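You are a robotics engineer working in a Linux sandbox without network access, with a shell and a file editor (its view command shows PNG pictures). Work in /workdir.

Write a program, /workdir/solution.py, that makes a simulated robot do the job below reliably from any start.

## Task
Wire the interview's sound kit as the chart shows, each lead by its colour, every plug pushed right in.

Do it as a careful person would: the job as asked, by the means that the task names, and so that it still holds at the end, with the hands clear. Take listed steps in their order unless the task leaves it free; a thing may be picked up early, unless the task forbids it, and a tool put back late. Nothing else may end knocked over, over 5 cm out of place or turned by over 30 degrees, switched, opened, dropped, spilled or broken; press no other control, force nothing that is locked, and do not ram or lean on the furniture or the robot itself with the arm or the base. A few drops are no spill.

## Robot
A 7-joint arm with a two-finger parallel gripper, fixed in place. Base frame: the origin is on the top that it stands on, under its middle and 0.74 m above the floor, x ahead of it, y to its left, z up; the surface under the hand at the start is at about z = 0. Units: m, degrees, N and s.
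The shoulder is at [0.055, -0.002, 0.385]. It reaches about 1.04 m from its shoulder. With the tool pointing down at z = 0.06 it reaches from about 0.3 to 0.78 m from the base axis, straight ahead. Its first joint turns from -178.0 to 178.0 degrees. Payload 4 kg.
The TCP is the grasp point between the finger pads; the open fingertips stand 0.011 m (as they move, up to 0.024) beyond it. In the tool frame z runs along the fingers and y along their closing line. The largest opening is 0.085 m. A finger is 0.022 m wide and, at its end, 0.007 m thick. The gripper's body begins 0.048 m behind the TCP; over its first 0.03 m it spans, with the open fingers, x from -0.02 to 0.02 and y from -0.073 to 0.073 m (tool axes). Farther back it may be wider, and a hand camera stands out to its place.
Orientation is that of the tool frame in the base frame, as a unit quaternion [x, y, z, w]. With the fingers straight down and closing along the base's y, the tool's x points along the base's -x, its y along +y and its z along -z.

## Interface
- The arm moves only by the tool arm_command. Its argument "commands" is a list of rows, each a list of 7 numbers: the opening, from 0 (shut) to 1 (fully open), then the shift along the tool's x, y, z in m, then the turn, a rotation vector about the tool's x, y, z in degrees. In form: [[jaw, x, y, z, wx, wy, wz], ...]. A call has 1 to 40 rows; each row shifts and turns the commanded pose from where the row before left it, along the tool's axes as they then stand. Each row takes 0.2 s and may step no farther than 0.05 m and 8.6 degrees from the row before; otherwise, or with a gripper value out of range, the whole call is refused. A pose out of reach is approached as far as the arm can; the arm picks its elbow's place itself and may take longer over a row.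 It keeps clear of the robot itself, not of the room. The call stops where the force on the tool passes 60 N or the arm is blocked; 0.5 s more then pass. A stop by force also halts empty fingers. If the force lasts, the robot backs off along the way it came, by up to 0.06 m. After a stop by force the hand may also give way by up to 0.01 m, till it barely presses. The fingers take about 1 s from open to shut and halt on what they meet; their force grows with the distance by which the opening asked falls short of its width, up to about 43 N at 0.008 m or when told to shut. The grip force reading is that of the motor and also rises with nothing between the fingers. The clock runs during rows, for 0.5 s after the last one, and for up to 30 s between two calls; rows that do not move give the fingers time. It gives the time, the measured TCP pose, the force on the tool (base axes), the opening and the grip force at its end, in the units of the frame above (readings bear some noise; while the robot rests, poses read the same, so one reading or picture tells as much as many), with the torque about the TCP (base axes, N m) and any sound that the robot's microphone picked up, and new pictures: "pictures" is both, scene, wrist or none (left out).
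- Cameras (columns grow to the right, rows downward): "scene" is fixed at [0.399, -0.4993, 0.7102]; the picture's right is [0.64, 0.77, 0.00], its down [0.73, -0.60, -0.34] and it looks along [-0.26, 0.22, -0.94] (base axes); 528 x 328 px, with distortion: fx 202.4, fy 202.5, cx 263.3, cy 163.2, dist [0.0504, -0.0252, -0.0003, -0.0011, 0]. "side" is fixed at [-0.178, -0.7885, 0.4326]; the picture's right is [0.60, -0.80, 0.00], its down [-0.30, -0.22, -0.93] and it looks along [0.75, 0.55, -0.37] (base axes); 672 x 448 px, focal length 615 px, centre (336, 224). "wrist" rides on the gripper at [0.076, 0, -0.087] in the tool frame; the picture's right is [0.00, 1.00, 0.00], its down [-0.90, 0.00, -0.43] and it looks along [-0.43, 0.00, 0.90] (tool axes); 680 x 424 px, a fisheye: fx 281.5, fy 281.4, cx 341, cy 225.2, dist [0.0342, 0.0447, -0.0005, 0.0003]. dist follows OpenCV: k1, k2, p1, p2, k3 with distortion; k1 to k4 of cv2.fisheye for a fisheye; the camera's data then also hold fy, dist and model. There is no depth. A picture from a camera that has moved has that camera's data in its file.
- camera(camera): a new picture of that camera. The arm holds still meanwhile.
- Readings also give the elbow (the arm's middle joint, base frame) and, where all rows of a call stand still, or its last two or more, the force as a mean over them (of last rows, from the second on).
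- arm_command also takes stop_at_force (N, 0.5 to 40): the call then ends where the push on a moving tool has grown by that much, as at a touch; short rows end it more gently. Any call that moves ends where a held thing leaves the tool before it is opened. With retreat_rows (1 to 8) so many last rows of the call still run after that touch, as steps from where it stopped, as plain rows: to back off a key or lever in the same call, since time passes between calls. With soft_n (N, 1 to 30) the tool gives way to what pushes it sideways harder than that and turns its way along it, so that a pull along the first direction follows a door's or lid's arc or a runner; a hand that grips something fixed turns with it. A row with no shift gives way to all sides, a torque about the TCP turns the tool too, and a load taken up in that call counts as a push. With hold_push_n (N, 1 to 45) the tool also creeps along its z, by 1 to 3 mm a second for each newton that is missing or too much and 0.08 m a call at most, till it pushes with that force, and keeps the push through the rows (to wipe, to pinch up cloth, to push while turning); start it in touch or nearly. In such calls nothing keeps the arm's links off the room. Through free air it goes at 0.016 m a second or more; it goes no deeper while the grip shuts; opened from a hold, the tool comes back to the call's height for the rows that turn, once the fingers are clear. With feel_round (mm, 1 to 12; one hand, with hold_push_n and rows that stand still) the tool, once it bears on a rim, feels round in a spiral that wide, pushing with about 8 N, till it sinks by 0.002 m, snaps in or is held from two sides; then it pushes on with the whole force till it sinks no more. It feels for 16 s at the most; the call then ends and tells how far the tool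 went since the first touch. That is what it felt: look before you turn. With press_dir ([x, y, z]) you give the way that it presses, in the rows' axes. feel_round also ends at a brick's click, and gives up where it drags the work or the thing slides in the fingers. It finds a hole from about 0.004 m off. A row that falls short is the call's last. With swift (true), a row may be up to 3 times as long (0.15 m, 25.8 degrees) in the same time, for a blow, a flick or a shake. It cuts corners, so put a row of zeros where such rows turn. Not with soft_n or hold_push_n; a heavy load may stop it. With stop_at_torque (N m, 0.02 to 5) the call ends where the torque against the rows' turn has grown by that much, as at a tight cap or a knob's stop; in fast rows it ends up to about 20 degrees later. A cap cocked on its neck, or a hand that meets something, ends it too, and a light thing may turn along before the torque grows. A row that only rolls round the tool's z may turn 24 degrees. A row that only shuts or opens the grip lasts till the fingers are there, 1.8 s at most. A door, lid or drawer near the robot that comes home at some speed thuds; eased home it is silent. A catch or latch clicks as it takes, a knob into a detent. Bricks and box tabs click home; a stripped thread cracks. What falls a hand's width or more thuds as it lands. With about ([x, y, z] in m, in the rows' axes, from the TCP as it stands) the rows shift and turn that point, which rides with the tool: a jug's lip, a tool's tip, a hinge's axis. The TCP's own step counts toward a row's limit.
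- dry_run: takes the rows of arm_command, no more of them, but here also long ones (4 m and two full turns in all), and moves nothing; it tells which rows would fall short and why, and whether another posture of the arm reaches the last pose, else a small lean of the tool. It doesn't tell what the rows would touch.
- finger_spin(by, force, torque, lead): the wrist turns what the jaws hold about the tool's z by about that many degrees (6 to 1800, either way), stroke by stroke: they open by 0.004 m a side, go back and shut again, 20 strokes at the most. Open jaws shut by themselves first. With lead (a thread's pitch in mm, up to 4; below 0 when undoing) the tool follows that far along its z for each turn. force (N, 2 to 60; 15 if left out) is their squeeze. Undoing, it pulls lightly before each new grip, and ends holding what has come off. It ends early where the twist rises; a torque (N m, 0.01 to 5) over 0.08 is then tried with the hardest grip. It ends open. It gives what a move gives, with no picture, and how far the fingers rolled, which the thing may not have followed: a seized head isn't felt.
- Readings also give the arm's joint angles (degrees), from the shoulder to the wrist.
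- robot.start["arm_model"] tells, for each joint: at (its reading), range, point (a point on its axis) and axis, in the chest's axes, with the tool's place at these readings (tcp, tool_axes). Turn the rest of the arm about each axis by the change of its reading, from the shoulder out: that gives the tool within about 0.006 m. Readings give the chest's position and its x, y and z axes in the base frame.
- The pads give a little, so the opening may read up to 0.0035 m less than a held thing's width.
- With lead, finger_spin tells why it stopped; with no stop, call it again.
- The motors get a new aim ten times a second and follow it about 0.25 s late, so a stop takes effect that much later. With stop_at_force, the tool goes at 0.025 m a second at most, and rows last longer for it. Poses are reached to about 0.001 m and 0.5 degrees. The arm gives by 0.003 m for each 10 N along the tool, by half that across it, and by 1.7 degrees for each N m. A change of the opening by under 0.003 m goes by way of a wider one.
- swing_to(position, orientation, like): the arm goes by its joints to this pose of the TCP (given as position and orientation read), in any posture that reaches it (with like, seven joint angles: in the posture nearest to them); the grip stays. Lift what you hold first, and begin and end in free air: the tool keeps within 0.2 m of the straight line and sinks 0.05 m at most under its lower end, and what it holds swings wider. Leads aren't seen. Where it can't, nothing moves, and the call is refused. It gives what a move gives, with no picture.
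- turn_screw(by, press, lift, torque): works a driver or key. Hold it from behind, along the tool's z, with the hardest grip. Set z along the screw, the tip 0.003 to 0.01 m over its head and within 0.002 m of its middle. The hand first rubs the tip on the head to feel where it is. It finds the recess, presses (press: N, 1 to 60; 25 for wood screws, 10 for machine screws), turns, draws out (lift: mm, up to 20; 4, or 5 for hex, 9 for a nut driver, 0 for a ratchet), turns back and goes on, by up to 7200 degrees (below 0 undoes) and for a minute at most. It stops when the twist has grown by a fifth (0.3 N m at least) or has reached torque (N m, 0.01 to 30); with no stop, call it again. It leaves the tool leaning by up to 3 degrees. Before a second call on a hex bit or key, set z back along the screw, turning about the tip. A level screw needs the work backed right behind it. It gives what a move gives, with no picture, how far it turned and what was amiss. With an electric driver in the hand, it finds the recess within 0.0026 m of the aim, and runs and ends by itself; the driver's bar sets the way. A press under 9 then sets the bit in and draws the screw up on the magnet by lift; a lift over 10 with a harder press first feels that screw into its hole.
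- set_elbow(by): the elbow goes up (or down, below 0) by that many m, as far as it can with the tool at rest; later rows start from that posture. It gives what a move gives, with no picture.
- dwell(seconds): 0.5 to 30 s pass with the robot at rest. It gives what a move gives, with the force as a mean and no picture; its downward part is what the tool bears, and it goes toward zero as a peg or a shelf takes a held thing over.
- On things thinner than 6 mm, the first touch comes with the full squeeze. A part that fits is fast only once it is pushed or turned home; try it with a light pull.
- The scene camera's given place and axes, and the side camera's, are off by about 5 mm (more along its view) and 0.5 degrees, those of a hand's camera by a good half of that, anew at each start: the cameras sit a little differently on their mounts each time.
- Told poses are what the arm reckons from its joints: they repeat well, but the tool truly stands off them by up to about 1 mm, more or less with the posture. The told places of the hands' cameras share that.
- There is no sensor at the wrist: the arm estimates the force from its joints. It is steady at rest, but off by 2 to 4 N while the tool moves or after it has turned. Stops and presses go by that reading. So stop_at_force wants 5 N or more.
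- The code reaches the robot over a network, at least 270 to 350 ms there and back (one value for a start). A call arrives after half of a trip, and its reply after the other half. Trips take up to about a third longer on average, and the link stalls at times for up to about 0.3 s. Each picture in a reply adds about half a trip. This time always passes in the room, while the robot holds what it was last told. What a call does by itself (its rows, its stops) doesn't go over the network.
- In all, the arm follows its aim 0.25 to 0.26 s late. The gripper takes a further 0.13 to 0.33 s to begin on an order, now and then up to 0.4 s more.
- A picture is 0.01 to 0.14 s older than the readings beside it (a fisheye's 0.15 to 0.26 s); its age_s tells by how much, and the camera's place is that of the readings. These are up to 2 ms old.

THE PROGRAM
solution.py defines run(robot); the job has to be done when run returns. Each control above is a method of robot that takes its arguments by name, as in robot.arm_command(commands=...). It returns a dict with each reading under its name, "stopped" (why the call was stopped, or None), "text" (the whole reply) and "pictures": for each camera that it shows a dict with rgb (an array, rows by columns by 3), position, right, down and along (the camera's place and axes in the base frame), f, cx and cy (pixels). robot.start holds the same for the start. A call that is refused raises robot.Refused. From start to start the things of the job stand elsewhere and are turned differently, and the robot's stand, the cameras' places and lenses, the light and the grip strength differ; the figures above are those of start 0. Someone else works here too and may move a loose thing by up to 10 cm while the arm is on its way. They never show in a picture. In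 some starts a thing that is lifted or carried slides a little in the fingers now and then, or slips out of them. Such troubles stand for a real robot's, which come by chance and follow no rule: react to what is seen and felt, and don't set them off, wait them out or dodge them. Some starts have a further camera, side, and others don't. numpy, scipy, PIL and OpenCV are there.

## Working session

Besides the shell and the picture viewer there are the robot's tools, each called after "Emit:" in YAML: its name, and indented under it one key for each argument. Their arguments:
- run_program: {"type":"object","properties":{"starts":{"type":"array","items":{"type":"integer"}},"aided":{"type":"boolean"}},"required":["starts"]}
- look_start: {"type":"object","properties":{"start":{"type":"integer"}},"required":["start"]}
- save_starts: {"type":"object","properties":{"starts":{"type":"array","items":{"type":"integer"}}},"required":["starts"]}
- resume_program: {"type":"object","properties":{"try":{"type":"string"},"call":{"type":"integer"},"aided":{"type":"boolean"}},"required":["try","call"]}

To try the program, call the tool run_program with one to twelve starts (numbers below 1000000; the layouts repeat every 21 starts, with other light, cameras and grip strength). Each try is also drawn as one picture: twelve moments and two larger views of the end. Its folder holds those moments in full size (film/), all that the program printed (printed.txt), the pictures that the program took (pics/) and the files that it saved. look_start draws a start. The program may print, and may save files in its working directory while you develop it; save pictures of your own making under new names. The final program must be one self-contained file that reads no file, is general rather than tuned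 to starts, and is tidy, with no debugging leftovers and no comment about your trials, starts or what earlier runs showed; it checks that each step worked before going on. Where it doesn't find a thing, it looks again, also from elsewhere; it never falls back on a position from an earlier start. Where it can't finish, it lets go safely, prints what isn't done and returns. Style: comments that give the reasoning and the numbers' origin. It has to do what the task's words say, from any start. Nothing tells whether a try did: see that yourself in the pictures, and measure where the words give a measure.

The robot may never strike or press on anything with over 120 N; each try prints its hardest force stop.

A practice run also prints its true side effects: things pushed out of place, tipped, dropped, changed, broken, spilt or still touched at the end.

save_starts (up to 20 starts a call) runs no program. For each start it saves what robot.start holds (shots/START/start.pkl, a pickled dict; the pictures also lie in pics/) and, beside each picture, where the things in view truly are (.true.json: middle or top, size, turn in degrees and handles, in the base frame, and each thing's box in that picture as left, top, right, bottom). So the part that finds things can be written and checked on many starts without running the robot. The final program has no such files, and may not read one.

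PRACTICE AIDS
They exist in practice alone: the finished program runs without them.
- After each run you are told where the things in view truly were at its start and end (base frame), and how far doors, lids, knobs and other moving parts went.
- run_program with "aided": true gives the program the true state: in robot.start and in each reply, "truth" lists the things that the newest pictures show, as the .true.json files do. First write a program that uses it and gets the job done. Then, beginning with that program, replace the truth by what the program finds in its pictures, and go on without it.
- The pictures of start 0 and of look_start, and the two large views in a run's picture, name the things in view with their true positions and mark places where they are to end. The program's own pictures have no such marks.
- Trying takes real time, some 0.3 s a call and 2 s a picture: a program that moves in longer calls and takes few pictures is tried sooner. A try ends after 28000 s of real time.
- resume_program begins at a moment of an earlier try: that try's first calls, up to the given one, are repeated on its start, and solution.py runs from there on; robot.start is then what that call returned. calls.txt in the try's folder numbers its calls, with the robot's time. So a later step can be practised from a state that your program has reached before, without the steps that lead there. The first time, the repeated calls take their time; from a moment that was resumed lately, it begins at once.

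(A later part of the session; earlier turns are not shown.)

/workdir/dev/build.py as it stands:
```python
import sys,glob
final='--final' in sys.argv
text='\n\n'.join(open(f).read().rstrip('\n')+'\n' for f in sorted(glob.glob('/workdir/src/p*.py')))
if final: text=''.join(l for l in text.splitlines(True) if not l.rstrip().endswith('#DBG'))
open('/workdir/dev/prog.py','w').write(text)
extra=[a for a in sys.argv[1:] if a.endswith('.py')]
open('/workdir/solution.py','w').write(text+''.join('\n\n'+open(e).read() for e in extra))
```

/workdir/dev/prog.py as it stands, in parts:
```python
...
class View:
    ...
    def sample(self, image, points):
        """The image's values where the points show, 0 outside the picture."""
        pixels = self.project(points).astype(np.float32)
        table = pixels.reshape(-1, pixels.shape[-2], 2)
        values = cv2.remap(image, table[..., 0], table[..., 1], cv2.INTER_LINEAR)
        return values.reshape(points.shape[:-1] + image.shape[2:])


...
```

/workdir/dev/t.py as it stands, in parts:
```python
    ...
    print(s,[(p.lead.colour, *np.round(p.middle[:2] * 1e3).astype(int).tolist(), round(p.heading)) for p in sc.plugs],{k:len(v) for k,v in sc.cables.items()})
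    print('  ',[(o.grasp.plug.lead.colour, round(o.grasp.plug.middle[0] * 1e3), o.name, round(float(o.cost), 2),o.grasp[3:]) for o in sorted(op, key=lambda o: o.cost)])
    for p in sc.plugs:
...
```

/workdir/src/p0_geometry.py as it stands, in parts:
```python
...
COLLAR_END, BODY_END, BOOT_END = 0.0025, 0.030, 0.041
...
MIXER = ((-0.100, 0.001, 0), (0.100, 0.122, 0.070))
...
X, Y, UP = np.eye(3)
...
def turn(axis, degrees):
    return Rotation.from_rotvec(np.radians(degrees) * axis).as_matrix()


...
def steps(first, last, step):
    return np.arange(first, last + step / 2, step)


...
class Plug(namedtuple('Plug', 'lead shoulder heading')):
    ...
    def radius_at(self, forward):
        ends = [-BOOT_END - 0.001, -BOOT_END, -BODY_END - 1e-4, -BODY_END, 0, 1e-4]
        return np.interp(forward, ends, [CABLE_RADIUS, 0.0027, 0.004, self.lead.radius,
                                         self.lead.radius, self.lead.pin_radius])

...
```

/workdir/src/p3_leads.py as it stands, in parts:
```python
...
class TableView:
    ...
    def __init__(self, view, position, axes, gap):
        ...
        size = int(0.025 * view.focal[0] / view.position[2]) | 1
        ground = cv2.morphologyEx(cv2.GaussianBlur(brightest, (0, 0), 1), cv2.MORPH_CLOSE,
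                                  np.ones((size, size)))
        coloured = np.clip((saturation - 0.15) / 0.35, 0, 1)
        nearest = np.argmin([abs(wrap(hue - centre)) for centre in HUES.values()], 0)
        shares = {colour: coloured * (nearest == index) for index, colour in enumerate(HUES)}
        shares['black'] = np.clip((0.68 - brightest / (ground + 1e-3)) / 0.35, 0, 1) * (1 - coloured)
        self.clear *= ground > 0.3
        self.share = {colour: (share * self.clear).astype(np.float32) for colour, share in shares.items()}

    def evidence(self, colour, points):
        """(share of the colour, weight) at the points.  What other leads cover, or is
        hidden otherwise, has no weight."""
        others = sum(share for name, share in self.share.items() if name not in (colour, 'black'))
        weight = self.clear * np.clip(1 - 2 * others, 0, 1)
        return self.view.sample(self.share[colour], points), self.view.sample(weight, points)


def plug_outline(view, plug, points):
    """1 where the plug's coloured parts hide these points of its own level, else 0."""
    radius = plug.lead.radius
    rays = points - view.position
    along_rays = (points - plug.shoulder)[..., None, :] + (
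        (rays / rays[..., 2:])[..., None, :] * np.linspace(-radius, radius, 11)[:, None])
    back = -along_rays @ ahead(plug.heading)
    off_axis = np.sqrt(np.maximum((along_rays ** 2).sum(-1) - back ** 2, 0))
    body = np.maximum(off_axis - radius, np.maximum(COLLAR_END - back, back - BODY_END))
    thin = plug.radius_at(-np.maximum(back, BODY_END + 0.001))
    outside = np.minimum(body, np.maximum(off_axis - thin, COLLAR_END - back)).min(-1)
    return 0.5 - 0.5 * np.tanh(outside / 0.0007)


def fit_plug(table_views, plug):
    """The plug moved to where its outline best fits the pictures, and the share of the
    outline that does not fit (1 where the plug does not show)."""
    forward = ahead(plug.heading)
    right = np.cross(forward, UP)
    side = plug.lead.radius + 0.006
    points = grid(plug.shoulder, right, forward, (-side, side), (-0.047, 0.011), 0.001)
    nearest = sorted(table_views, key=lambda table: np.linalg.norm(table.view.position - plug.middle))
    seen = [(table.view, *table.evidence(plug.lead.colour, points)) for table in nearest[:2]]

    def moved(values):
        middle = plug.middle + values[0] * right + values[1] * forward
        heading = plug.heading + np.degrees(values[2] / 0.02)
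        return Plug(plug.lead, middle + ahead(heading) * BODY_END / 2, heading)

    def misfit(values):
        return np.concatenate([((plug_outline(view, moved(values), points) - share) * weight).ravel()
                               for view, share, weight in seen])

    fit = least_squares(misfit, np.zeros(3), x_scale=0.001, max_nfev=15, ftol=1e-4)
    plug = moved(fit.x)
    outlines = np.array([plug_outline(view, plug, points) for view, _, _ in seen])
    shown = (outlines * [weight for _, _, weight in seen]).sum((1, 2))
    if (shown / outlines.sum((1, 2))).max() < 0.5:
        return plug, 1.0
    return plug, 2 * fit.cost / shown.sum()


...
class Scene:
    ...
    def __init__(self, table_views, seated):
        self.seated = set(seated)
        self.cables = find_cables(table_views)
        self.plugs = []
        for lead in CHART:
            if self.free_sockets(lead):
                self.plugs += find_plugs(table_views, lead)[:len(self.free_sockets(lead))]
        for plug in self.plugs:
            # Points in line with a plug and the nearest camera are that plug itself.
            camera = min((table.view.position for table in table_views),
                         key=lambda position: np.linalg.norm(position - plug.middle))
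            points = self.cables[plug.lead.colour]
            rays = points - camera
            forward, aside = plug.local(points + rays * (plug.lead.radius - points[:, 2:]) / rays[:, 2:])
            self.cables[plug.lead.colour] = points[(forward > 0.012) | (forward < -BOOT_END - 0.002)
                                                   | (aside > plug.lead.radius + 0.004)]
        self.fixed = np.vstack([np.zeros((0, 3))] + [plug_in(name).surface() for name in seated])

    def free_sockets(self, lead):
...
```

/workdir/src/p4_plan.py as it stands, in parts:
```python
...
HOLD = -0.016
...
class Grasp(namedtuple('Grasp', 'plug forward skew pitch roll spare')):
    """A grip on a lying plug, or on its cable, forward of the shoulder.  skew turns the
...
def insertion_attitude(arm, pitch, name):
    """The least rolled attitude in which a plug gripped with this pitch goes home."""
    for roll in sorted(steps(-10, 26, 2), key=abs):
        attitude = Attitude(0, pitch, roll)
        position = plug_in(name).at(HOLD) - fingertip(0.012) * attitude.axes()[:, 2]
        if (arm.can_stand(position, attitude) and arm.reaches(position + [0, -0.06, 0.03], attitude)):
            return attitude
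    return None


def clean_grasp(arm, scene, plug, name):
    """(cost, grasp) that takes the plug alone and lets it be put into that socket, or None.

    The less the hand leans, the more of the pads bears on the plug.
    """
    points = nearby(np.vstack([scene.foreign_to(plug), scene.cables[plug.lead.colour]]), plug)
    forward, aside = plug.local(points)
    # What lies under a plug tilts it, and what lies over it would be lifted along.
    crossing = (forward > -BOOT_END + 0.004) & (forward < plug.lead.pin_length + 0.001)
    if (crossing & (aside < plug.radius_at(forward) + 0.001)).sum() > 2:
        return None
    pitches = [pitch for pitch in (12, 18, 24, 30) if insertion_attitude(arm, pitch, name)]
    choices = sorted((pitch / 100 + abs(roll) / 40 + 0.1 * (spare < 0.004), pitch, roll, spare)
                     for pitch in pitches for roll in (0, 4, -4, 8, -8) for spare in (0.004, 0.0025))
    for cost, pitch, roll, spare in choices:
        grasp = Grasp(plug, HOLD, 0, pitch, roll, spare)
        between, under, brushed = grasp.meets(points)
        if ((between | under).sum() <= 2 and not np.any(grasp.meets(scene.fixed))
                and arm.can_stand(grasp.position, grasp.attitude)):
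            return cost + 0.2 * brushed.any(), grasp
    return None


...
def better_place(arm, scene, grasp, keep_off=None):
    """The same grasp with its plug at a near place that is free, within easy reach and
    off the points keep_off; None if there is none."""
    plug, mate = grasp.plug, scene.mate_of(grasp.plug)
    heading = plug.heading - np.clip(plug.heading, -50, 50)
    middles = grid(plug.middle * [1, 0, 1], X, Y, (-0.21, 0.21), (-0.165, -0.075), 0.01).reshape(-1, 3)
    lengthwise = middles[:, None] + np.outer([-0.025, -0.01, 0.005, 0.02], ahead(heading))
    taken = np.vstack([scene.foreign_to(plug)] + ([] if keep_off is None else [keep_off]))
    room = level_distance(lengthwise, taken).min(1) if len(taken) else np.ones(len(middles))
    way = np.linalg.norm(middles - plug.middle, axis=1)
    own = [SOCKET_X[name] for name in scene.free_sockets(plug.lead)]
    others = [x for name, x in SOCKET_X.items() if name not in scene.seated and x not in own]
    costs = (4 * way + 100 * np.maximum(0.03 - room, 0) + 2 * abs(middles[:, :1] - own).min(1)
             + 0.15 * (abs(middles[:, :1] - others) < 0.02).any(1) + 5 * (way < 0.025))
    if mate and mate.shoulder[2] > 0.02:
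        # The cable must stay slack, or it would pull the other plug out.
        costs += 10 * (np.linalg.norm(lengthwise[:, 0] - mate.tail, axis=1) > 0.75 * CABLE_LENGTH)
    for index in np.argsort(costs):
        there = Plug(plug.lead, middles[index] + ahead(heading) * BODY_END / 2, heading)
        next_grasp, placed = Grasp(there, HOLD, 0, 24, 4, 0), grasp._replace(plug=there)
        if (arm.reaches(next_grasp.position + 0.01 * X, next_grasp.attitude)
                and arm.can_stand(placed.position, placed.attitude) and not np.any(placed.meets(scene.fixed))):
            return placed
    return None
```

```bash
cd /workdir && python3 - <<'EOF'
s=open('/workdir/src/p3_leads.py').read()
a=s.index('def plug_outline');b=s.index('def fit_plug')
s=s[:a]+'''def sight_lines(camera, plug, points):
    """How the lines from the camera through the points pass the plug's axis: how far ahead
    of the shoulder, how far off the axis, and how far ahead they run per metre across it."""
    frame = turn(UP, plug.heading)
    points, rays = (points - plug.shoulder) @ frame, (points - camera) @ frame
    rays = rays / np.hypot(rays[..., :1], rays[..., 2:])
    nearest = points - rays * (points * rays)[..., ::2].sum(-1, keepdims=True)
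    return nearest[..., 1], np.hypot(nearest[..., 0], nearest[..., 2]), abs(rays[..., 1])


def plug_outline(view, plug, points):
    """1 where the plug's coloured parts hide these points, else 0, with a pixel's blur."""
    forward, off_axis, slope = sight_lines(view.position, plug, points)
    overhang = slope * np.sqrt(np.maximum(plug.lead.radius ** 2 - off_axis ** 2, 0))
    body = np.maximum(off_axis - plug.lead.radius,
                      np.maximum(forward + COLLAR_END, -forward - BODY_END) - overhang)
    boot = np.maximum(off_axis - plug.radius_at(np.minimum(forward, -BODY_END - 0.001)), forward + 0.01)
    return 0.5 - 0.5 * np.tanh(np.minimum(body, boot) / 0.0007)


'''+s[b:]
s=s.replace('''        others = sum(share for name, share in self.share.items() if name not in (colour, 'black'))
        weight = self.clear * np.clip(1 - 2 * others, 0, 1)
        return self.view.sample(self.share[colour], points), self.view.sample(weight, points)
''','''        share, coloured, clear = np.moveaxis(
            self.view.sample(np.dstack([self.share[colour], self.coloured, self.clear]), points), -1, 0)
        others = coloured - share * (colour != 'black')
        return share, clear * np.clip(1 - 2 * others, 0, 1)
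''')
s=s.replace('''        self.share = {colour: (share * self.clear).astype(np.float32) for colour, share in shares.items()}
''','''        self.share = {colour: (share * self.clear).astype(np.float32) for colour, share in shares.items()}
        self.coloured = coloured * self.clear
''')
a=s.index("        for plug in self.plugs:\n            # Points in line");b=s.index("        self.fixed =")
s=s[:a]+'''        for plug in self.plugs:
            # Points in line with a plug and the nearest camera are that plug itself.  Its
            # pin and its shadow pass for black.
            camera = min((table.view.position for table in table_views),
                         key=lambda position: np.linalg.norm(position - plug.middle))
            for colour in {plug.lead.colour, 'black'}:
                forward, off_axis, _ = sight_lines(camera, plug, self.cables[colour])
                radius = np.max([plug.radius_at(forward + more) for more in (-0.005, 0, 0.005)], 0)
                self.cables[colour] = self.cables[colour][
                    (forward > plug.lead.pin_length + 0.004) | (forward < -BOOT_END - 0.002) | (off_axis > radius + 0.0025)]
'''+s[b:]
open('/workdir/src/p3_leads.py','w').write(s)
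s=open('/workdir/src/p4_plan.py').read()
s=s.replace("steps(-10, 26, 2)","steps(-10, 44, 2)")
s=s.replace("(aside < plug.radius_at(forward) + 0.001)","(aside < plug.radius_at(forward) + 0.005)")
s=s.replace("for roll in (0, 4, -4, 8, -8) for","for roll in (0, 4, -4, 8, -8, 12) for")
s=s.replace("Grasp(there, HOLD, 0, 24, 4, 0)","Grasp(there, HOLD, 0, 12, 12, 0)").replace("next_grasp.position + 0.01 * X","next_grasp.position + 0.015 * X")
open('/workdir/src/p4_plan.py','w').write(s)
EOF
sed -i 's/for o in sorted(op, key=lambda o: o.cost)\]/for o in sorted(op, key=lambda o: o.cost)[:5]]/' dev/t.py; python3 dev/build.py && python3 -m cProfile -o /tmp/prof dev/t.py | sed 's/np.float64//g;s/array//g' && python3 -c "
import pstats;pstats.Stats('/tmp/prof').sort_stats('cumtime').print_stats('prog',12)" | tail -16 | cut -c1-120
```

```text
0 [('red', -210, -109, -9), ('red', -152, -119, -9), ('yellow', -74, -71, -19), ('yellow', -17, -90, -18), ('black', 59, -63, 9), ('black', 118, -54, 9), ('blue', 165, -154, 7), ('blue', 225, -147, 7), ('green', 384, -78, 25), ('green', 437, -51, 25)] {'red': 293, 'yellow': 498, 'black': 316, 'blue': 273, 'green': 291}
   [('yellow', -17, 'MIXER MIC B', 0.43, (12, 0, 0.004)), ('blue', 225, 'RECORDER IN', 0.47, (12, 0, 0.004)), ('black', 59, 'MIXER POWER', 0.49, (12, 0, 0.004)), ('red', -210, 'HOST OUT', 0.52, (12, 0, 0.004)), ('black', 118, 'BATTERY POWER', 1.5, (12, 0, 0.004))]
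   shift green [383.6 -78.    6. ] ((0.5), (-0.028, 0, -12, 8, 0.003)) (([333.6, -75. ,   6. ]), (0.0))
   shift green [437.1 -51.1   6. ] ((1.32), (-0.043, 35, -24, 14, 0.003)) (([327.1, -75. ,   6. ]), (0.0))
  t 1.4168825149536133 9.213720560073853 0.8305814266204834 0.3559551239013672
14 [('red', -237, -92, -8), ('red', -297, -84, -7), ('yellow', -70, -69, 4), ('yellow', -10, -65, 1), ('black', 45, -58, -16), ('black', 103, -75, -15), ('blue', 173, -191, -20), ('blue', 117, -170, -21), ('green', 261, -222, -8), ('green', 320, -230, -8)] {'red': 728, 'yellow': 528, 'black': 606, 'blue': 212, 'green': 112}
   [('yellow', -10, 'MIXER MIC B', 0.45, (12, 0, 0.004)), ('black', 45, 'MIXER POWER', 0.46, (12, 0, 0.004)), ('blue', 117, 'MIXER OUT', 0.51, (12, 0, 0.004)), ('red', -297, 'HOST OUT', 0.55, (18, 0, 0.004)), ('blue', 173, 'RECORDER IN', 0.57, (12, 0, 0.004))]
   shift green [ 320.  -229.6    6. ] ((0.43), (-0.016, 0, 0, 14, 0.003)) (([ 300., -155.,    6.]), (0.0))
  t 0.30046510696411133 6.914897918701172 0.737316370010376 0.06479191780090332
16 [('red', -209, -83, -4), ('red', -150, -87, -4), ('yellow', -75, -116, 20), ('yellow', -20, -97, 15), ('black', 115, -138, -14), ('black', 54, -132, -5), ('blue', 138, -47, 3), ('blue', 77, -55, -3), ('green', 258, -106, -5), ('green', 317, -111, -6)] {'red': 426, 'yellow': 499, 'black': 368, 'blue': 330, 'green': 253}
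   [('yellow', -20, 'MIXER MIC B', 0.43, (12, 0, 0.004)), ('blue', 77, 'MIXER OUT', 0.43, (12, 0, 0.004)), ('black', 54, 'MIXER POWER', 0.48, (12, 0, 0.004)), ('black', 115, 'BATTERY POWER', 0.51, (12, 0, 0.004)), ('red', -209, 'HOST OUT', 0.58, (18, 0, 0.004))]
  t 0.3227119445800781 9.744102001190186 0.610529899597168 0.00040435791015625
3 [('red', -148, -178, 0), ('red', -83, -181, -4), ('yellow', -159, -64, -8), ('yellow', -102, -75, -10), ('black', -33, -72, -19), ('black', 24, -92, -19), ('blue', 208, -65, -13), ('blue', 267, -79, -14), ('green', 376, -150, -4), ('green', 317, -147, -3)] {'red': 274, 'yellow': 561, 'black': 401, 'blue': 345, 'green': 226}
   [('blue', 267, 'RECORDER IN', 0.46, (12, 0, 0.004)), ('red', -148, 'HOST OUT', 0.64, (12, 0, 0.004)), ('black', 24, 'BATTERY POWER', 0.69, (12, 0, 0.004)), ('blue', 208, 'MIXER OUT', 0.69, (12, 0, 0.004)), ('green', 317, 'RECORDER OUT', 0.75, (12, 12, 0.004))]
   shift red [ -83.4 -180.5    7. ] ((0.3), (0.016, 0, 8, 0, 0.003)) (([-213.4, -145. ,    7. ]), (0.0))
   shift green [ 376.4 -150.4    6. ] ((0.55), (-0.016, 0, -12, 14, 0.003)) (([336.4, -75. ,   6. ]), (0.0))
  t 0.3390202522277832 6.468321323394775 0.6658425331115723 0.15326261520385742
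30 [('red', -219, -119, 29), ('red', -267, -142, 31), ('yellow', -107, -111, 3), ('yellow', -162, -117, 1), ('black', 56, -65, 23), ('black', -13, -92, 29), ('blue', 165, -101, -38), ('blue', 114, -58, -31), ('green', 251, -78, 16), ('green', 309, -62, 15)] {'red': 447, 'yellow': 539, 'black': 312, 'blue': 422, 'green': 140}
   [('yellow', -162, 'GUEST OUT', 0.42, (12, 0, 0.004)), ('black', -13, 'MIXER POWER', 0.49, (12, 0, 0.004)), ('red', -219, 'MIXER MIC A', 0.71, (12, 0, 0.004)), ('black', 56, 'MIXER POWER', 0.98, (12, 0, 0.004)), ('red', -267, 'HOST OUT', 1.43, (12, 0, 0.004))]
   shift green [308.9 -61.7   6. ] ((0.28), (-0.016, 0, 0, 8, 0.003)) (([ 218.9, -125. ,    6. ]), (0.0))
  t 0.27255868911743164 6.5267627239227295 0.6960635185241699 0.07920455932617188
4 [('red', -245, -68, 23), ('red', -301, -90, 23), ('yellow', -83, -81, -5), ('yellow', -23, -87, -5), ('black', 70, -89, 30), ('black', 121, -58, 32), ('blue', 199, -108, -26), ('blue', 249, -138, -30), ('green', 434, -82, -21), ('green', 377, -62, -20)] {'red': 576, 'yellow': 500, 'black': 280, 'blue': 401, 'green': 217}
   [('blue', 249, 'RECORDER IN', 0.42, (12, 0, 0.004)), ('yellow', -23, 'MIXER MIC B', 0.42, (12, 0, 0.004)), ('black', 121, 'BATTERY POWER', 0.5, (12, 0, 0.004)), ('black', 70, 'MIXER POWER', 0.51, (12, 0, 0.004)), ('yellow', -83, 'GUEST OUT', 0.57, (12, 0, 0.004))]
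   shift green [433.5 -82.5   6. ] ((0.91), (-0.016, -35, 44, 8, 0.003)) (([313.5, -75. ,   6. ]), (0.0))
   shift green [377.  -62.3   6. ] ((0.35), (-0.016, 0, 8, 14, 0.003)) (([307., -75.,   6.]), (0.0))
  t 0.3033163547515869 6.449830532073975 0.741356372833252 0.18887805938720703
{'HOST OUT': [Attitude(heading=0, pitch=12, roll=(-2.0)), Attitude(heading=0, pitch=18, roll=(0.0)), Attitude(heading=0, pitch=24, roll=(0.0)), Attitude(heading=0, pitch=30, roll=(0.0))], 'MIXER OUT': [Attitude(heading=0, pitch=12, roll=(0.0)), Attitude(heading=0, pitch=18, roll=(0.0)), Attitude(heading=0, pitch=24, roll=(0.0)), Attitude(heading=0, pitch=30, roll=(0.0))], 'RECORDER OUT': [Attitude(heading=0, pitch=12, roll=(8.0)), Attitude(heading=0, pitch=18, roll=(10.0)), Attitude(heading=0, pitch=24, roll=(14.0)), Attitude(heading=0, pitch=30, roll=(20.0))], 'SPEAKER IN': [Attitude(heading=0, pitch=12, roll=(40.0)), Attitude(heading=0, pitch=18, roll=(38.0)), Attitude(heading=0, pitch=24, roll=(36.0)), Attitude(heading=0, pitch=30, roll=(44.0))]}

   ncalls  tottime  percall  cumtime  percall filename:lineno(function)
        6    0.008    0.001   45.317    7.553 /workdir/dev/prog.py:750(__init__)
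       30    0.219    0.007   32.087    1.070 /workdir/dev/prog.py:680(find_plugs)
    35303   10.927    0.000   13.907    0.000 /workdir/dev/prog.py:387(project)
        6    1.635    0.273   13.193    2.199 /workdir/dev/prog.py:712(find_cables)
        6    0.230    0.038   11.499    1.917 /workdir/dev/prog.py:419(rough_kit)
        6    0.004    0.001   11.058    1.843 /workdir/dev/prog.py:497(calibrate)
      318    0.035    0.000    7.383    0.023 /workdir/dev/prog.py:484(socket_pixel)
      324    0.500    0.002    7.170    0.022 /workdir/dev/prog.py:443(nut_match)
      180    0.003    0.000    5.858    0.033 /workdir/dev/prog.py:704(<genexpr>)
      120    0.007    0.000    5.853    0.049 /workdir/dev/prog.py:652(fit_plug)
        6    0.008    0.001    4.282    0.714 /workdir/dev/prog.py:926(insertions)
      120    0.018    0.000    4.021    0.034 /workdir/dev/prog.py:850(clean_grasp)
```

```bash
cd /workdir && python3 dev/build.py && python3 -c "import solution"
```

```text
(no output)
```

Emit:
run_program:
  starts: [0,3,14,16]

```text
start 0: the program ran to its end; ended at 4800 s after 2321 calls; force stops 0; side effects: none; picture: runs/007_start0/film.png
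truly, at the start (base frame, m): red lead middle [0.236, -0.363, 0.003]; red plug middle [0.226, -0.244, 0.007], turned -10.0 degrees; red plug middle [0.285, -0.254, 0.007], turned -10.0 degrees; yellow lead middle [0.357, -0.326, 0.003]; yellow plug middle [0.364, -0.206, 0.007], turned -18.0 degrees; yellow plug middle [0.421, -0.225, 0.007], turned -18.0 degrees; black lead middle [0.54, -0.308, 0.002]; black plug middle [0.493, -0.208, 0.006], turned 9.0 degrees; black plug middle [0.553, -0.198, 0.006], turned 9.0 degrees; blue lead middle [0.644, -0.4, 0.002]; blue plug middle [0.6, -0.297, 0.006], turned 7.0 degrees; blue plug middle [0.66, -0.29, 0.006], turned 7.0 degrees; green lead middle [0.894, -0.302, 0.002]; green plug middle [0.818, -0.22, 0.006], turned 27.0 degrees; green plug middle [0.871, -0.192, 0.006], turned 27.0 degrees
truly, at the end (base frame, m): red lead middle [0.259, -0.253, 0.022]; red plug middle [0.175, -0.15, 0.038], turned 0.0 degrees; red plug middle [0.363, -0.15, 0.038], turned -1.0 degrees; yellow lead middle [0.345, -0.261, 0.019]; yellow plug middle [0.275, -0.15, 0.038], turned 0.0 degrees; yellow plug middle [0.411, -0.15, 0.038], turned 0.0 degrees; black lead middle [0.576, -0.293, 0.01]; black plug middle [0.458, -0.261, 0.006], turned 49.0 degrees; black plug middle [0.595, -0.16, 0.038], turned 0.0 degrees; blue lead middle [0.596, -0.257, 0.021]; blue plug middle [0.507, -0.158, 0.038], turned 0.0 degrees; blue plug middle [0.684, -0.158, 0.038], turned 0.0 degrees; green lead middle [0.784, -0.263, 0.02]; green plug middle [0.736, -0.158, 0.038], turned 0.0 degrees; green plug middle [0.835, -0.158, 0.038], turned -1.0 degrees; wiring chart middle [0.456, 0.119, 0.133], turned -2.0 degrees
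Not done: black into MIXER POWER.

start 3: the program ran to its end; ended at 4628 s after 2302 calls; force stops 0; side effects: none; picture: runs/007_start3/film.png
truly, at the start (base frame, m): red lead middle [0.315, -0.43, 0.003]; red plug middle [0.287, -0.313, 0.007], turned 0.0 degrees; red plug middle [0.352, -0.315, 0.007], turned -4.0 degrees; yellow lead middle [0.284, -0.319, 0.003]; yellow plug middle [0.277, -0.199, 0.007], turned -8.0 degrees; yellow plug middle [0.335, -0.21, 0.007], turned -10.0 degrees; black lead middle [0.4, -0.329, 0.002]; black plug middle [0.402, -0.217, 0.006], turned -19.0 degrees; black plug middle [0.459, -0.237, 0.006], turned -19.0 degrees; blue lead middle [0.648, -0.319, 0.002]; blue plug middle [0.644, -0.207, 0.006], turned -14.0 degrees; blue plug middle [0.702, -0.221, 0.006], turned -14.0 degrees; green lead middle [0.776, -0.399, 0.002]; green plug middle [0.752, -0.289, 0.006], turned -3.0 degrees; green plug middle [0.812, -0.292, 0.006], turned -3.0 degrees; wiring chart middle [0.395, 0.113, 0.133], turned -2.0 degrees
truly, at the end (base frame, m): red lead middle [0.281, -0.254, 0.022]; red plug middle [0.175, -0.15, 0.038], turned 0.0 degrees; red plug middle [0.363, -0.15, 0.038], turned 0.0 degrees; yellow lead middle [0.32, -0.256, 0.021]; yellow plug middle [0.275, -0.15, 0.038], turned 0.0 degrees; yellow plug middle [0.411, -0.15, 0.038], turned 0.0 degrees; black lead middle [0.529, -0.261, 0.019]; black plug middle [0.459, -0.16, 0.038], turned 1.0 degrees; black plug middle [0.595, -0.16, 0.038], turned -1.0 degrees; blue lead middle [0.597, -0.256, 0.021]; blue plug middle [0.507, -0.158, 0.038], turned 0.0 degrees; blue plug middle [0.684, -0.158, 0.038], turned 0.0 degrees; green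 lead middle [0.784, -0.263, 0.02]; green plug middle [0.736, -0.158, 0.038], turned 0.0 degrees; green plug middle [0.835, -0.158, 0.038], turned -1.0 degrees; wiring chart middle [0.395, 0.113, 0.133], turned -2.0 degrees
All ten plugs are home.

start 14: the program ran to its end; ended at 1014 s after 479 calls; force stops 0; side effects: none; picture: runs/007_start14/film.png
truly, at the start (base frame, m): red lead middle [0.347, -0.131, 0.003]; red plug middle [0.254, -0.056, 0.007], turned 37.0 degrees; red plug middle [0.302, -0.02, 0.007], turned 37.0 degrees; yellow lead middle [0.508, 0.057, 0.003]; yellow plug middle [0.403, 0.113, 0.007], turned 49.0 degrees; yellow plug middle [0.442, 0.159, 0.007], turned 46.0 degrees; black lead middle [0.564, 0.118, 0.002]; black plug middle [0.484, 0.195, 0.006], turned 29.0 degrees; black plug middle [0.536, 0.224, 0.006], turned 30.0 degrees; blue lead middle [0.685, 0.084, 0.002]; blue plug middle [0.612, 0.169, 0.006], turned 24.0 degrees; blue plug middle [0.667, 0.194, 0.006], turned 24.0 degrees; green lead middle [0.839, 0.167, -0.001]; green plug middle [0.75, 0.235, 0.006], turned 38.0 degrees; green plug middle [0.798, 0.271, 0.006], turned 38.0 degrees; wiring chart middle [0.278, 0.436, 0.133], turned 48.0 degrees
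truly, at the end (base frame, m): red lead middle [0.371, 0.01, 0.021]; red plug middle [0.23, 0.018, 0.038], turned 45.0 degrees; red plug middle [0.363, 0.151, 0.038], turned 45.0 degrees; yellow lead middle [0.428, 0.059, 0.019]; yellow plug middle [0.301, 0.088, 0.038], turned 45.0 degrees; yellow plug middle [0.397, 0.185, 0.038], turned 45.0 degrees; black lead middle [0.557, 0.187, 0.019]; black plug middle [0.438, 0.211, 0.038], turned 45.0 degrees; black plug middle [0.534, 0.307, 0.038], turned 45.0 degrees; blue lead middle [0.603, 0.239, 0.021]; blue plug middle [0.47, 0.247, 0.038], turned 45.0 degrees; blue plug middle [0.595, 0.372, 0.038], turned 45.0 degrees; green lead middle [0.741, 0.368, 0.02]; green plug middle [0.632, 0.409, 0.038], turned 45.0 degrees; green plug middle [0.702, 0.478, 0.038], turned 44.0 degrees; wiring chart middle [0.278, 0.436, 0.133], turned 48.0 degrees
All ten plugs are home.

start 16: the program ran to its end; ended at 5283 s after 2605 calls; force stops 0; side effects: none; picture: runs/007_start16/film.png
truly, at the start (base frame, m): red lead middle [0.412, -0.063, 0.003]; red plug middle [0.314, 0.006, 0.007], turned 40.0 degrees; red plug middle [0.359, 0.045, 0.007], turned 40.0 degrees; yellow lead middle [0.548, 0.05, 0.003]; yellow plug middle [0.43, 0.074, 0.007], turned 65.0 degrees; yellow plug middle [0.456, 0.127, 0.007], turned 60.0 degrees; black lead middle [0.629, 0.084, 0.004]; black plug middle [0.542, 0.149, 0.006], turned 40.0 degrees; black plug middle [0.589, 0.189, 0.006], turned 31.0 degrees; blue lead middle [0.601, 0.174, 0.002]; blue plug middle [0.502, 0.222, 0.006], turned 42.0 degrees; blue plug middle [0.539, 0.27, 0.006], turned 49.0 degrees; green lead middle [0.758, 0.251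, 0.002]; green plug middle [0.666, 0.314, 0.006], turned 40.0 degrees; green plug middle [0.712, 0.353, 0.006], turned 40.0 degrees; wiring chart middle [0.258, 0.419, 0.133], turned 47.0 degrees
truly, at the end (base frame, m): red lead middle [0.371, 0.01, 0.02]; red plug middle [0.23, 0.018, 0.038], turned 45.0 degrees; red plug middle [0.363, 0.151, 0.038], turned 45.0 degrees; yellow lead middle [0.428, 0.059, 0.019]; yellow plug middle [0.301, 0.088, 0.038], turned 45.0 degrees; yellow plug middle [0.397, 0.184, 0.038], turned 45.0 degrees; black lead middle [0.626, 0.203, 0.01]; black plug middle [0.532, 0.113, 0.006], turned 102.0 degrees; black plug middle [0.535, 0.306, 0.038], turned 44.0 degrees; blue lead middle [0.602, 0.239, 0.019]; blue plug middle [0.47, 0.247, 0.038], turned 45.0 degrees; blue plug middle [0.595, 0.372, 0.038], turned 45.0 degrees; green lead middle [0.742, 0.369, 0.019]; green plug middle [0.632, 0.409, 0.038], turned 45.0 degrees; green plug middle [0.702, 0.478, 0.037], turned 45.0 degrees; wiring chart middle [0.258, 0.419, 0.133], turned 47.0 degrees
Not done: black into MIXER POWER.
```

```bash
cd /workdir
cat > dev/sm.sh <<'EOF'
#!/bin/bash
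# short story of a run
grep -v "cmd\|cand\|look\|options\|swing\|^rough\|^row\|^calib" $1/log.txt | sed 's/np.float64//g; s/  */ /g' | cut -c1-${2:-170}
EOF
chmod +x dev/sm.sh; dev/sm.sh runs/007_start14 | grep -v SCENE | head -150
```

```text
KIT [0.4107 0.2046 0. ] 45.0793 [-0. 0.0023 0.0059 -0.0006 -0.0033 0.0026]
INSERT MIXER MIC B [-0.0105 -0.0651 0.007 ] (-0.016, 0, 12, 0, 0.004)
hover 0.01 [ 0.2763 -0.4312 0. ] 0.2287 [ 0.012 -0.5134 -0.4614]
grip 0.014 0.014 [ 0.4285 -0.8618 0.646 ]
poke [0. 0. 0.] [0.8 7.2 0.3]
push 24 [ 0.9 30. -0.3] True
INSERT GUEST OUT [-0.0751 -0.0639 0.007 ] (-0.016, 0, 12, 0, 0.004)
hover 0.0118 [-0.5738 0.1158 0. ] 0.0842 [-0.4167 -1.2629 0.0386]
grip 0.014 0.0135 [ 0.0242 -0.248 0.646 ]
poke [0.3909 0. 0.1544] [0.4 7.4 0.1]
push 24 [ 1. 30.6 -0.3] True
INSERT MIXER POWER [ 0.0455 -0.0586 0.006 ] (-0.016, 0, 12, 0, 0.004)
hover 0.0415 [-0.7648 0.0168 0. ] -0.1088 [0.1058 0.1099 0.13 ]
grip 0.012 0.0119 [-0.2476 -0.1035 0.2374]
poke [0.4009 0. 0.0987] [ 0.6 3.3 -0.2]
poke [ 0.4009 0. -1.7013] [ 0.9 3.2 -1.2]
poke [0.4009 0. 1.8987] [1.1 1.2 0.2]
poke [-1.158 0. 0.9987] [0.7 3. 0.2]
poke [1.9597 0. 0.9987] [1. 3.3 0.2]
poke [-1.158 0. -0.8013] [ 0.6 3.2 -0.5]
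poke [ 1.9597 0. -0.8013] [ 0.9 3.1 -0.8]
poke [ 0.4009 0. -3.4013] [ 0.8 3.5 -1.7]
poke [0.4009 0. 3.5987] [ 0.8 -0.1 3.8]
poke [-1.3491 0. -2.9324] [ 0.7 2.7 -1.7]
poke [-1.3491 0. 3.1298] [-0.7 0. 3.2]
poke [2.1509 0. 3.1298] [2.6 0.2 2.9]
poke [ 2.1509 0. -2.9324] [ 0.9 3.3 -2.2]
poke [-2.6302 0. 1.8487] [-1.9 0.3 1.9]
poke [3.4319 0. 1.8487] [3.5 0.2 1.4]
poke [-2.6302 0. -1.6513] [ 0.7 2.4 -2.1]
poke [ 3.4319 0. -1.6513] [ 0.9 3.4 -2.1]
poke [-3.0991 0. 0.0987] [-3.2 0.1 -0.1]
poke [3.9009 0. 0.0987] [3.7 0.4 0. ]
FAILED MIXER POWER
INSERT MIXER POWER [ 0.0445 -0.0565 0.006 ] (-0.016, 0, 12, 0, 0.004)
hover 0.051 [-0.0825 0.1519 0. ] -0.5336 [-0.6521 1.0096 -0.67 ]
grip 0.012 0.0119 [-0.2049 0.1107 0.2374]
poke [0.4009 0. 0.0987] [ 0.8 3.7 -0.2]
poke [ 0.4009 0. -1.7013] [ 0.8 3.7 -1.3]
poke [0.4009 0. 1.8987] [0.7 2.6 0.5]
poke [-1.158 0. 0.9987] [0.7 3.6 0.5]
poke [1.9597 0. 0.9987] [0.8 3.8 0.6]
poke [-1.158 0. -0.8013] [0.7 3.6 0. ]
poke [ 1.9597 0. -0.8013] [ 0.9 3.6 -0.1]
poke [ 0.4009 0. -3.4013] [ 0.6 1.4 -3.6]
poke [0.4009 0. 3.5987] [0.5 1.9 2.5]
poke [-1.3491 0. -2.9324] [ 0.7 3.9 -0.4]
poke [-1.3491 0. 3.1298] [-0.8 1.5 2.5]
poke [2.1509 0. 3.1298] [1.9 1.3 2.9]
poke [ 2.1509 0. -2.9324] [ 1.8 2.4 -2.1]
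poke [-2.6302 0. 1.8487] [-2.3 1.4 1.6]
poke [3.4319 0. 1.8487] [3.2 1.7 1.5]
poke [-2.6302 0. -1.6513] [ 0.8 3.8 -1. ]
poke [ 3.4319 0. -1.6513] [ 3.3 1.8 -2. ]
poke [-3.0991 0. 0.0987] [-2.3 1.4 -0.8]
poke [3.9009 0. 0.0987] [ 4.3 1.5 -0.5]
FAILED MIXER POWER
INSERT MIXER OUT [ 0.1165 -0.1697 0.006 ] (-0.016, 0, 12, 0, 0.004)
hover 0.0245 [0.1259 0.3426 0. ] 0.0173 [ 0.3387 0.1392 -0.27 ]
grip 0.012 0.0119 [-0.1931 -0.1753 -0.1626]
poke [0.4009 0. 0.0987] [ 0.7 5.2 -0.1]
push 24 [ 0.9 14.4 -0.4] True
INSERT RECORDER IN [ 0.187 -0.1778 0.006 ] (-0.016, 0, 12, 0, 0.004)
hover 0.0301 [1.2377 0.4193 0. ] -0.4605 [-0.6309 -0.0007 -1.27 ]
grip 0.012 0.0119 [-0.1265 0.0878 1.0374]
poke [0.5369 0. 0.0493] [0.3 4.6 0.3]
push 24 [ 0.3 14.3 -0.1] True
INSERT RECORDER OUT [ 0.2604 -0.2216 0.006 ] (-0.016, 0, 12, 8, 0.004)
hover 0.0876 [0.0927 0.409 0. ] -0.2103 [ 0.0731 0.655 -0.3525]
grip 0.012 0.0116 [ 0.0328 0.6767 -0.3211]
poke [0.4009 0. 0.0987] [ 0.3 4.5 -0. ]
push 24 [ 0.4 14.2 -0.4] True
INSERT SPEAKER IN [ 0.3947 -0.1926 0.006 ] (-0.016, 0, 30, 0, 0.004)
hover 0.0964 [0.6994 0.088 0. ] -1.1038 [ 0.9329 0.0995 -0.3859]
grip 0.012 0.0116 [-0.0863 0.5197 0.2154]
poke [0.3631 0. 0.0493] [-0.1 4.6 0.1]
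push 24 [ 0.2 13.8 0.1] True
INSERT MIXER MIC A [-0.2377 -0.0924 0.007 ] (-0.016, 0, 12, 0, 0.004)
hover 0.0236 [0.5019 0.1037 0. ] -0.2451 [-0.4016 -0.2696 0.2386]
grip 0.014 0.014 [ 0.1089 -0.0706 0.946 ]
poke [0.3254 0. 0.0639] [0.8 6.9 0.4]
push 24 [ 1. 30.3 -0.5] True
SHIFT black 0.0 [ 0.0446 -0.0566 0.006 ] (-0.016, 0, 8, 0, 0.003) -> [ 0.0246 -0.075 0.006 ] 0.0
hover 0.028 [-0.713 -0.1659 0. ] -0.3335 [-0.5541 -0.2836 -0.4107]
grip 0.012 0.0119 [-0.1117 -0.0961 0.8027]
INSERT MIXER POWER [ 0.0241 -0.0745 0.006 ] (-0.016, 0, 12, 0, 0.004)
hover 0.021 [-0.5565 0.3321 0. ] 0.1739 [-0.0566 1.0051 -0.57 ]
grip 0.012 0.0119 [ 0.4726 -0.3155 -0.5626]
poke [0.3631 0. 0.0813] [ 0.9 3.9 -0.3]
poke [ 0.3631 0. -1.7187] [ 0.9 4.1 -0.9]
push 24 [ 1.1 10.6 -1.1] True
INSERT BATTERY POWER [ 0.1101 -0.0676 0.006 ] (-0.016, 0, 18, 0, 0.004)
hover 0.0654 [-0.731 -0.3825 0. ] -0.4948 [ 0.3393 -0.18 -0.2774]
grip 0.012 0.0119 [0.4534 0.0068 0.8755]
poke [0.4009 0. 0.0639] [ 0.7 3.5 -0.3]
poke [ 0.4009 0. -1.7361] [ 0.7 3.4 -1.2]
poke [0.4009 0. 1.8639] [0.5 1.8 0.5]
poke [-1.158 0. 0.9639] [0.1 2.7 0.3]
poke [1.9597 0. 0.9639] [0.8 2.8 0.7]
poke [-1.158 0. -0.8361] [ 0.5 2.9 -0.3]
poke [ 1.9597 0. -0.8361] [ 0.8 3. -0.6]
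poke [ 0.4009 0. -3.4361] [ 0.7 3.1 -1.9]
poke [0.4009 0. 3.5639] [0.9 0.6 4. ]
poke [-1.3491 0. -2.9672] [ 0.5 3.6 -1.8]
poke [-1.3491 0. 3.095 ] [-1.8 0.2 3.6]
poke [2.1509 0. 3.095 ] [1.9 0.2 3.4]
poke [ 2.1509 0. -2.9672] [ 0.7 3.1 -2.9]
poke [-2.6302 0. 1.8139] [-3.2 0.6 1.6]
poke [3.4319 0. 1.8139] [3.3 0.5 1.8]
poke [-2.6302 0. -1.6861] [-3.3 0.6 -2.5]
poke [ 3.4319 0. -1.6861] [ 0.7 3.1 -2.3]
poke [-3.0991 0. 0.0639] [-3.3 0.6 -0.3]
poke [3.9009 0. 0.0639] [ 3.5 0.9 -0.3]
FAILED BATTERY POWER
INSERT BATTERY POWER [ 0.1093 -0.0667 0.006 ] (-0.016, 0, 18, 0, 0.004)
hover 0.047 [0.0028 0.2129 0. ] -0.7041 [-0.3466 0.6674 -0.2774]
grip 0.012 0.0119 [-0.2769 0.3111 0.2755]
poke [0.4009 0. 0.0639] [0.6 3.3 0.3]
poke [ 0.4009 0. -1.7361] [ 0.7 4. -0.8]
push 24 [ 1. 10.2 -1. ] True
SHIFT red 0.12 [-0.285 -0.0827 0.007 ] (-0.016, 0, 20, 0, 0.003) -> [-0.255 -0.085 0.007] 2.046
hover 0.0245 [ 0.5066 -0.2545 0. ] 0.136 [ 0.0252 -1.2566 -0.9912]
grip 0.014 0.0135 [ 0.1854 -0.7268 0.9934]
INSERT HOST OUT [-0.2564 -0.0859 0.007 ] (-0.016, 0, 18, 0, 0.004)
hover 0.0203 [-0.046 -0.6131 0. ] 0.3376 [ 0.051 1.1275 -0.969 ]
grip 0.014 0.0135 [ 0.7178 0.476 -0.0162]
poke [0.5369 0. 0.0319] [0.8 7.5 0.3]
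push 24 [ 1. 29.9 -0.3] True
inspect HOST OUT 0.0465 [0.1221 1.8845 0. ] 1.1519
inspect GUEST OUT 0.0223 [0.7792 1.4203 0. ] 0.3711
inspect MIXER MIC A 0.0111 [0.8156 1.8416 0. ] -0.3347
inspect MIXER MIC B 0.0114 [1.0293 1.3466 0. ] -0.3304
inspect MIXER POWER 0.0508 [1.0918 2.5271 0. ] -0.3586
inspect MIXER OUT 0.0137 [0.3053 2.1743 0. ] 0.837
inspect BATTERY POWER 0.0717 [0.8027 2.8221 0. ] -0.7311
inspect RECORDER IN 0.0161 [0.2025 2.2444 0. ] -0.9137
inspect RECORDER OUT 0.0858 [0.4257 4.7682 0. ] -1.1176
inspect SPEAKER IN 0.0941 [0.4197 5.331 0. ] -1.3121
```

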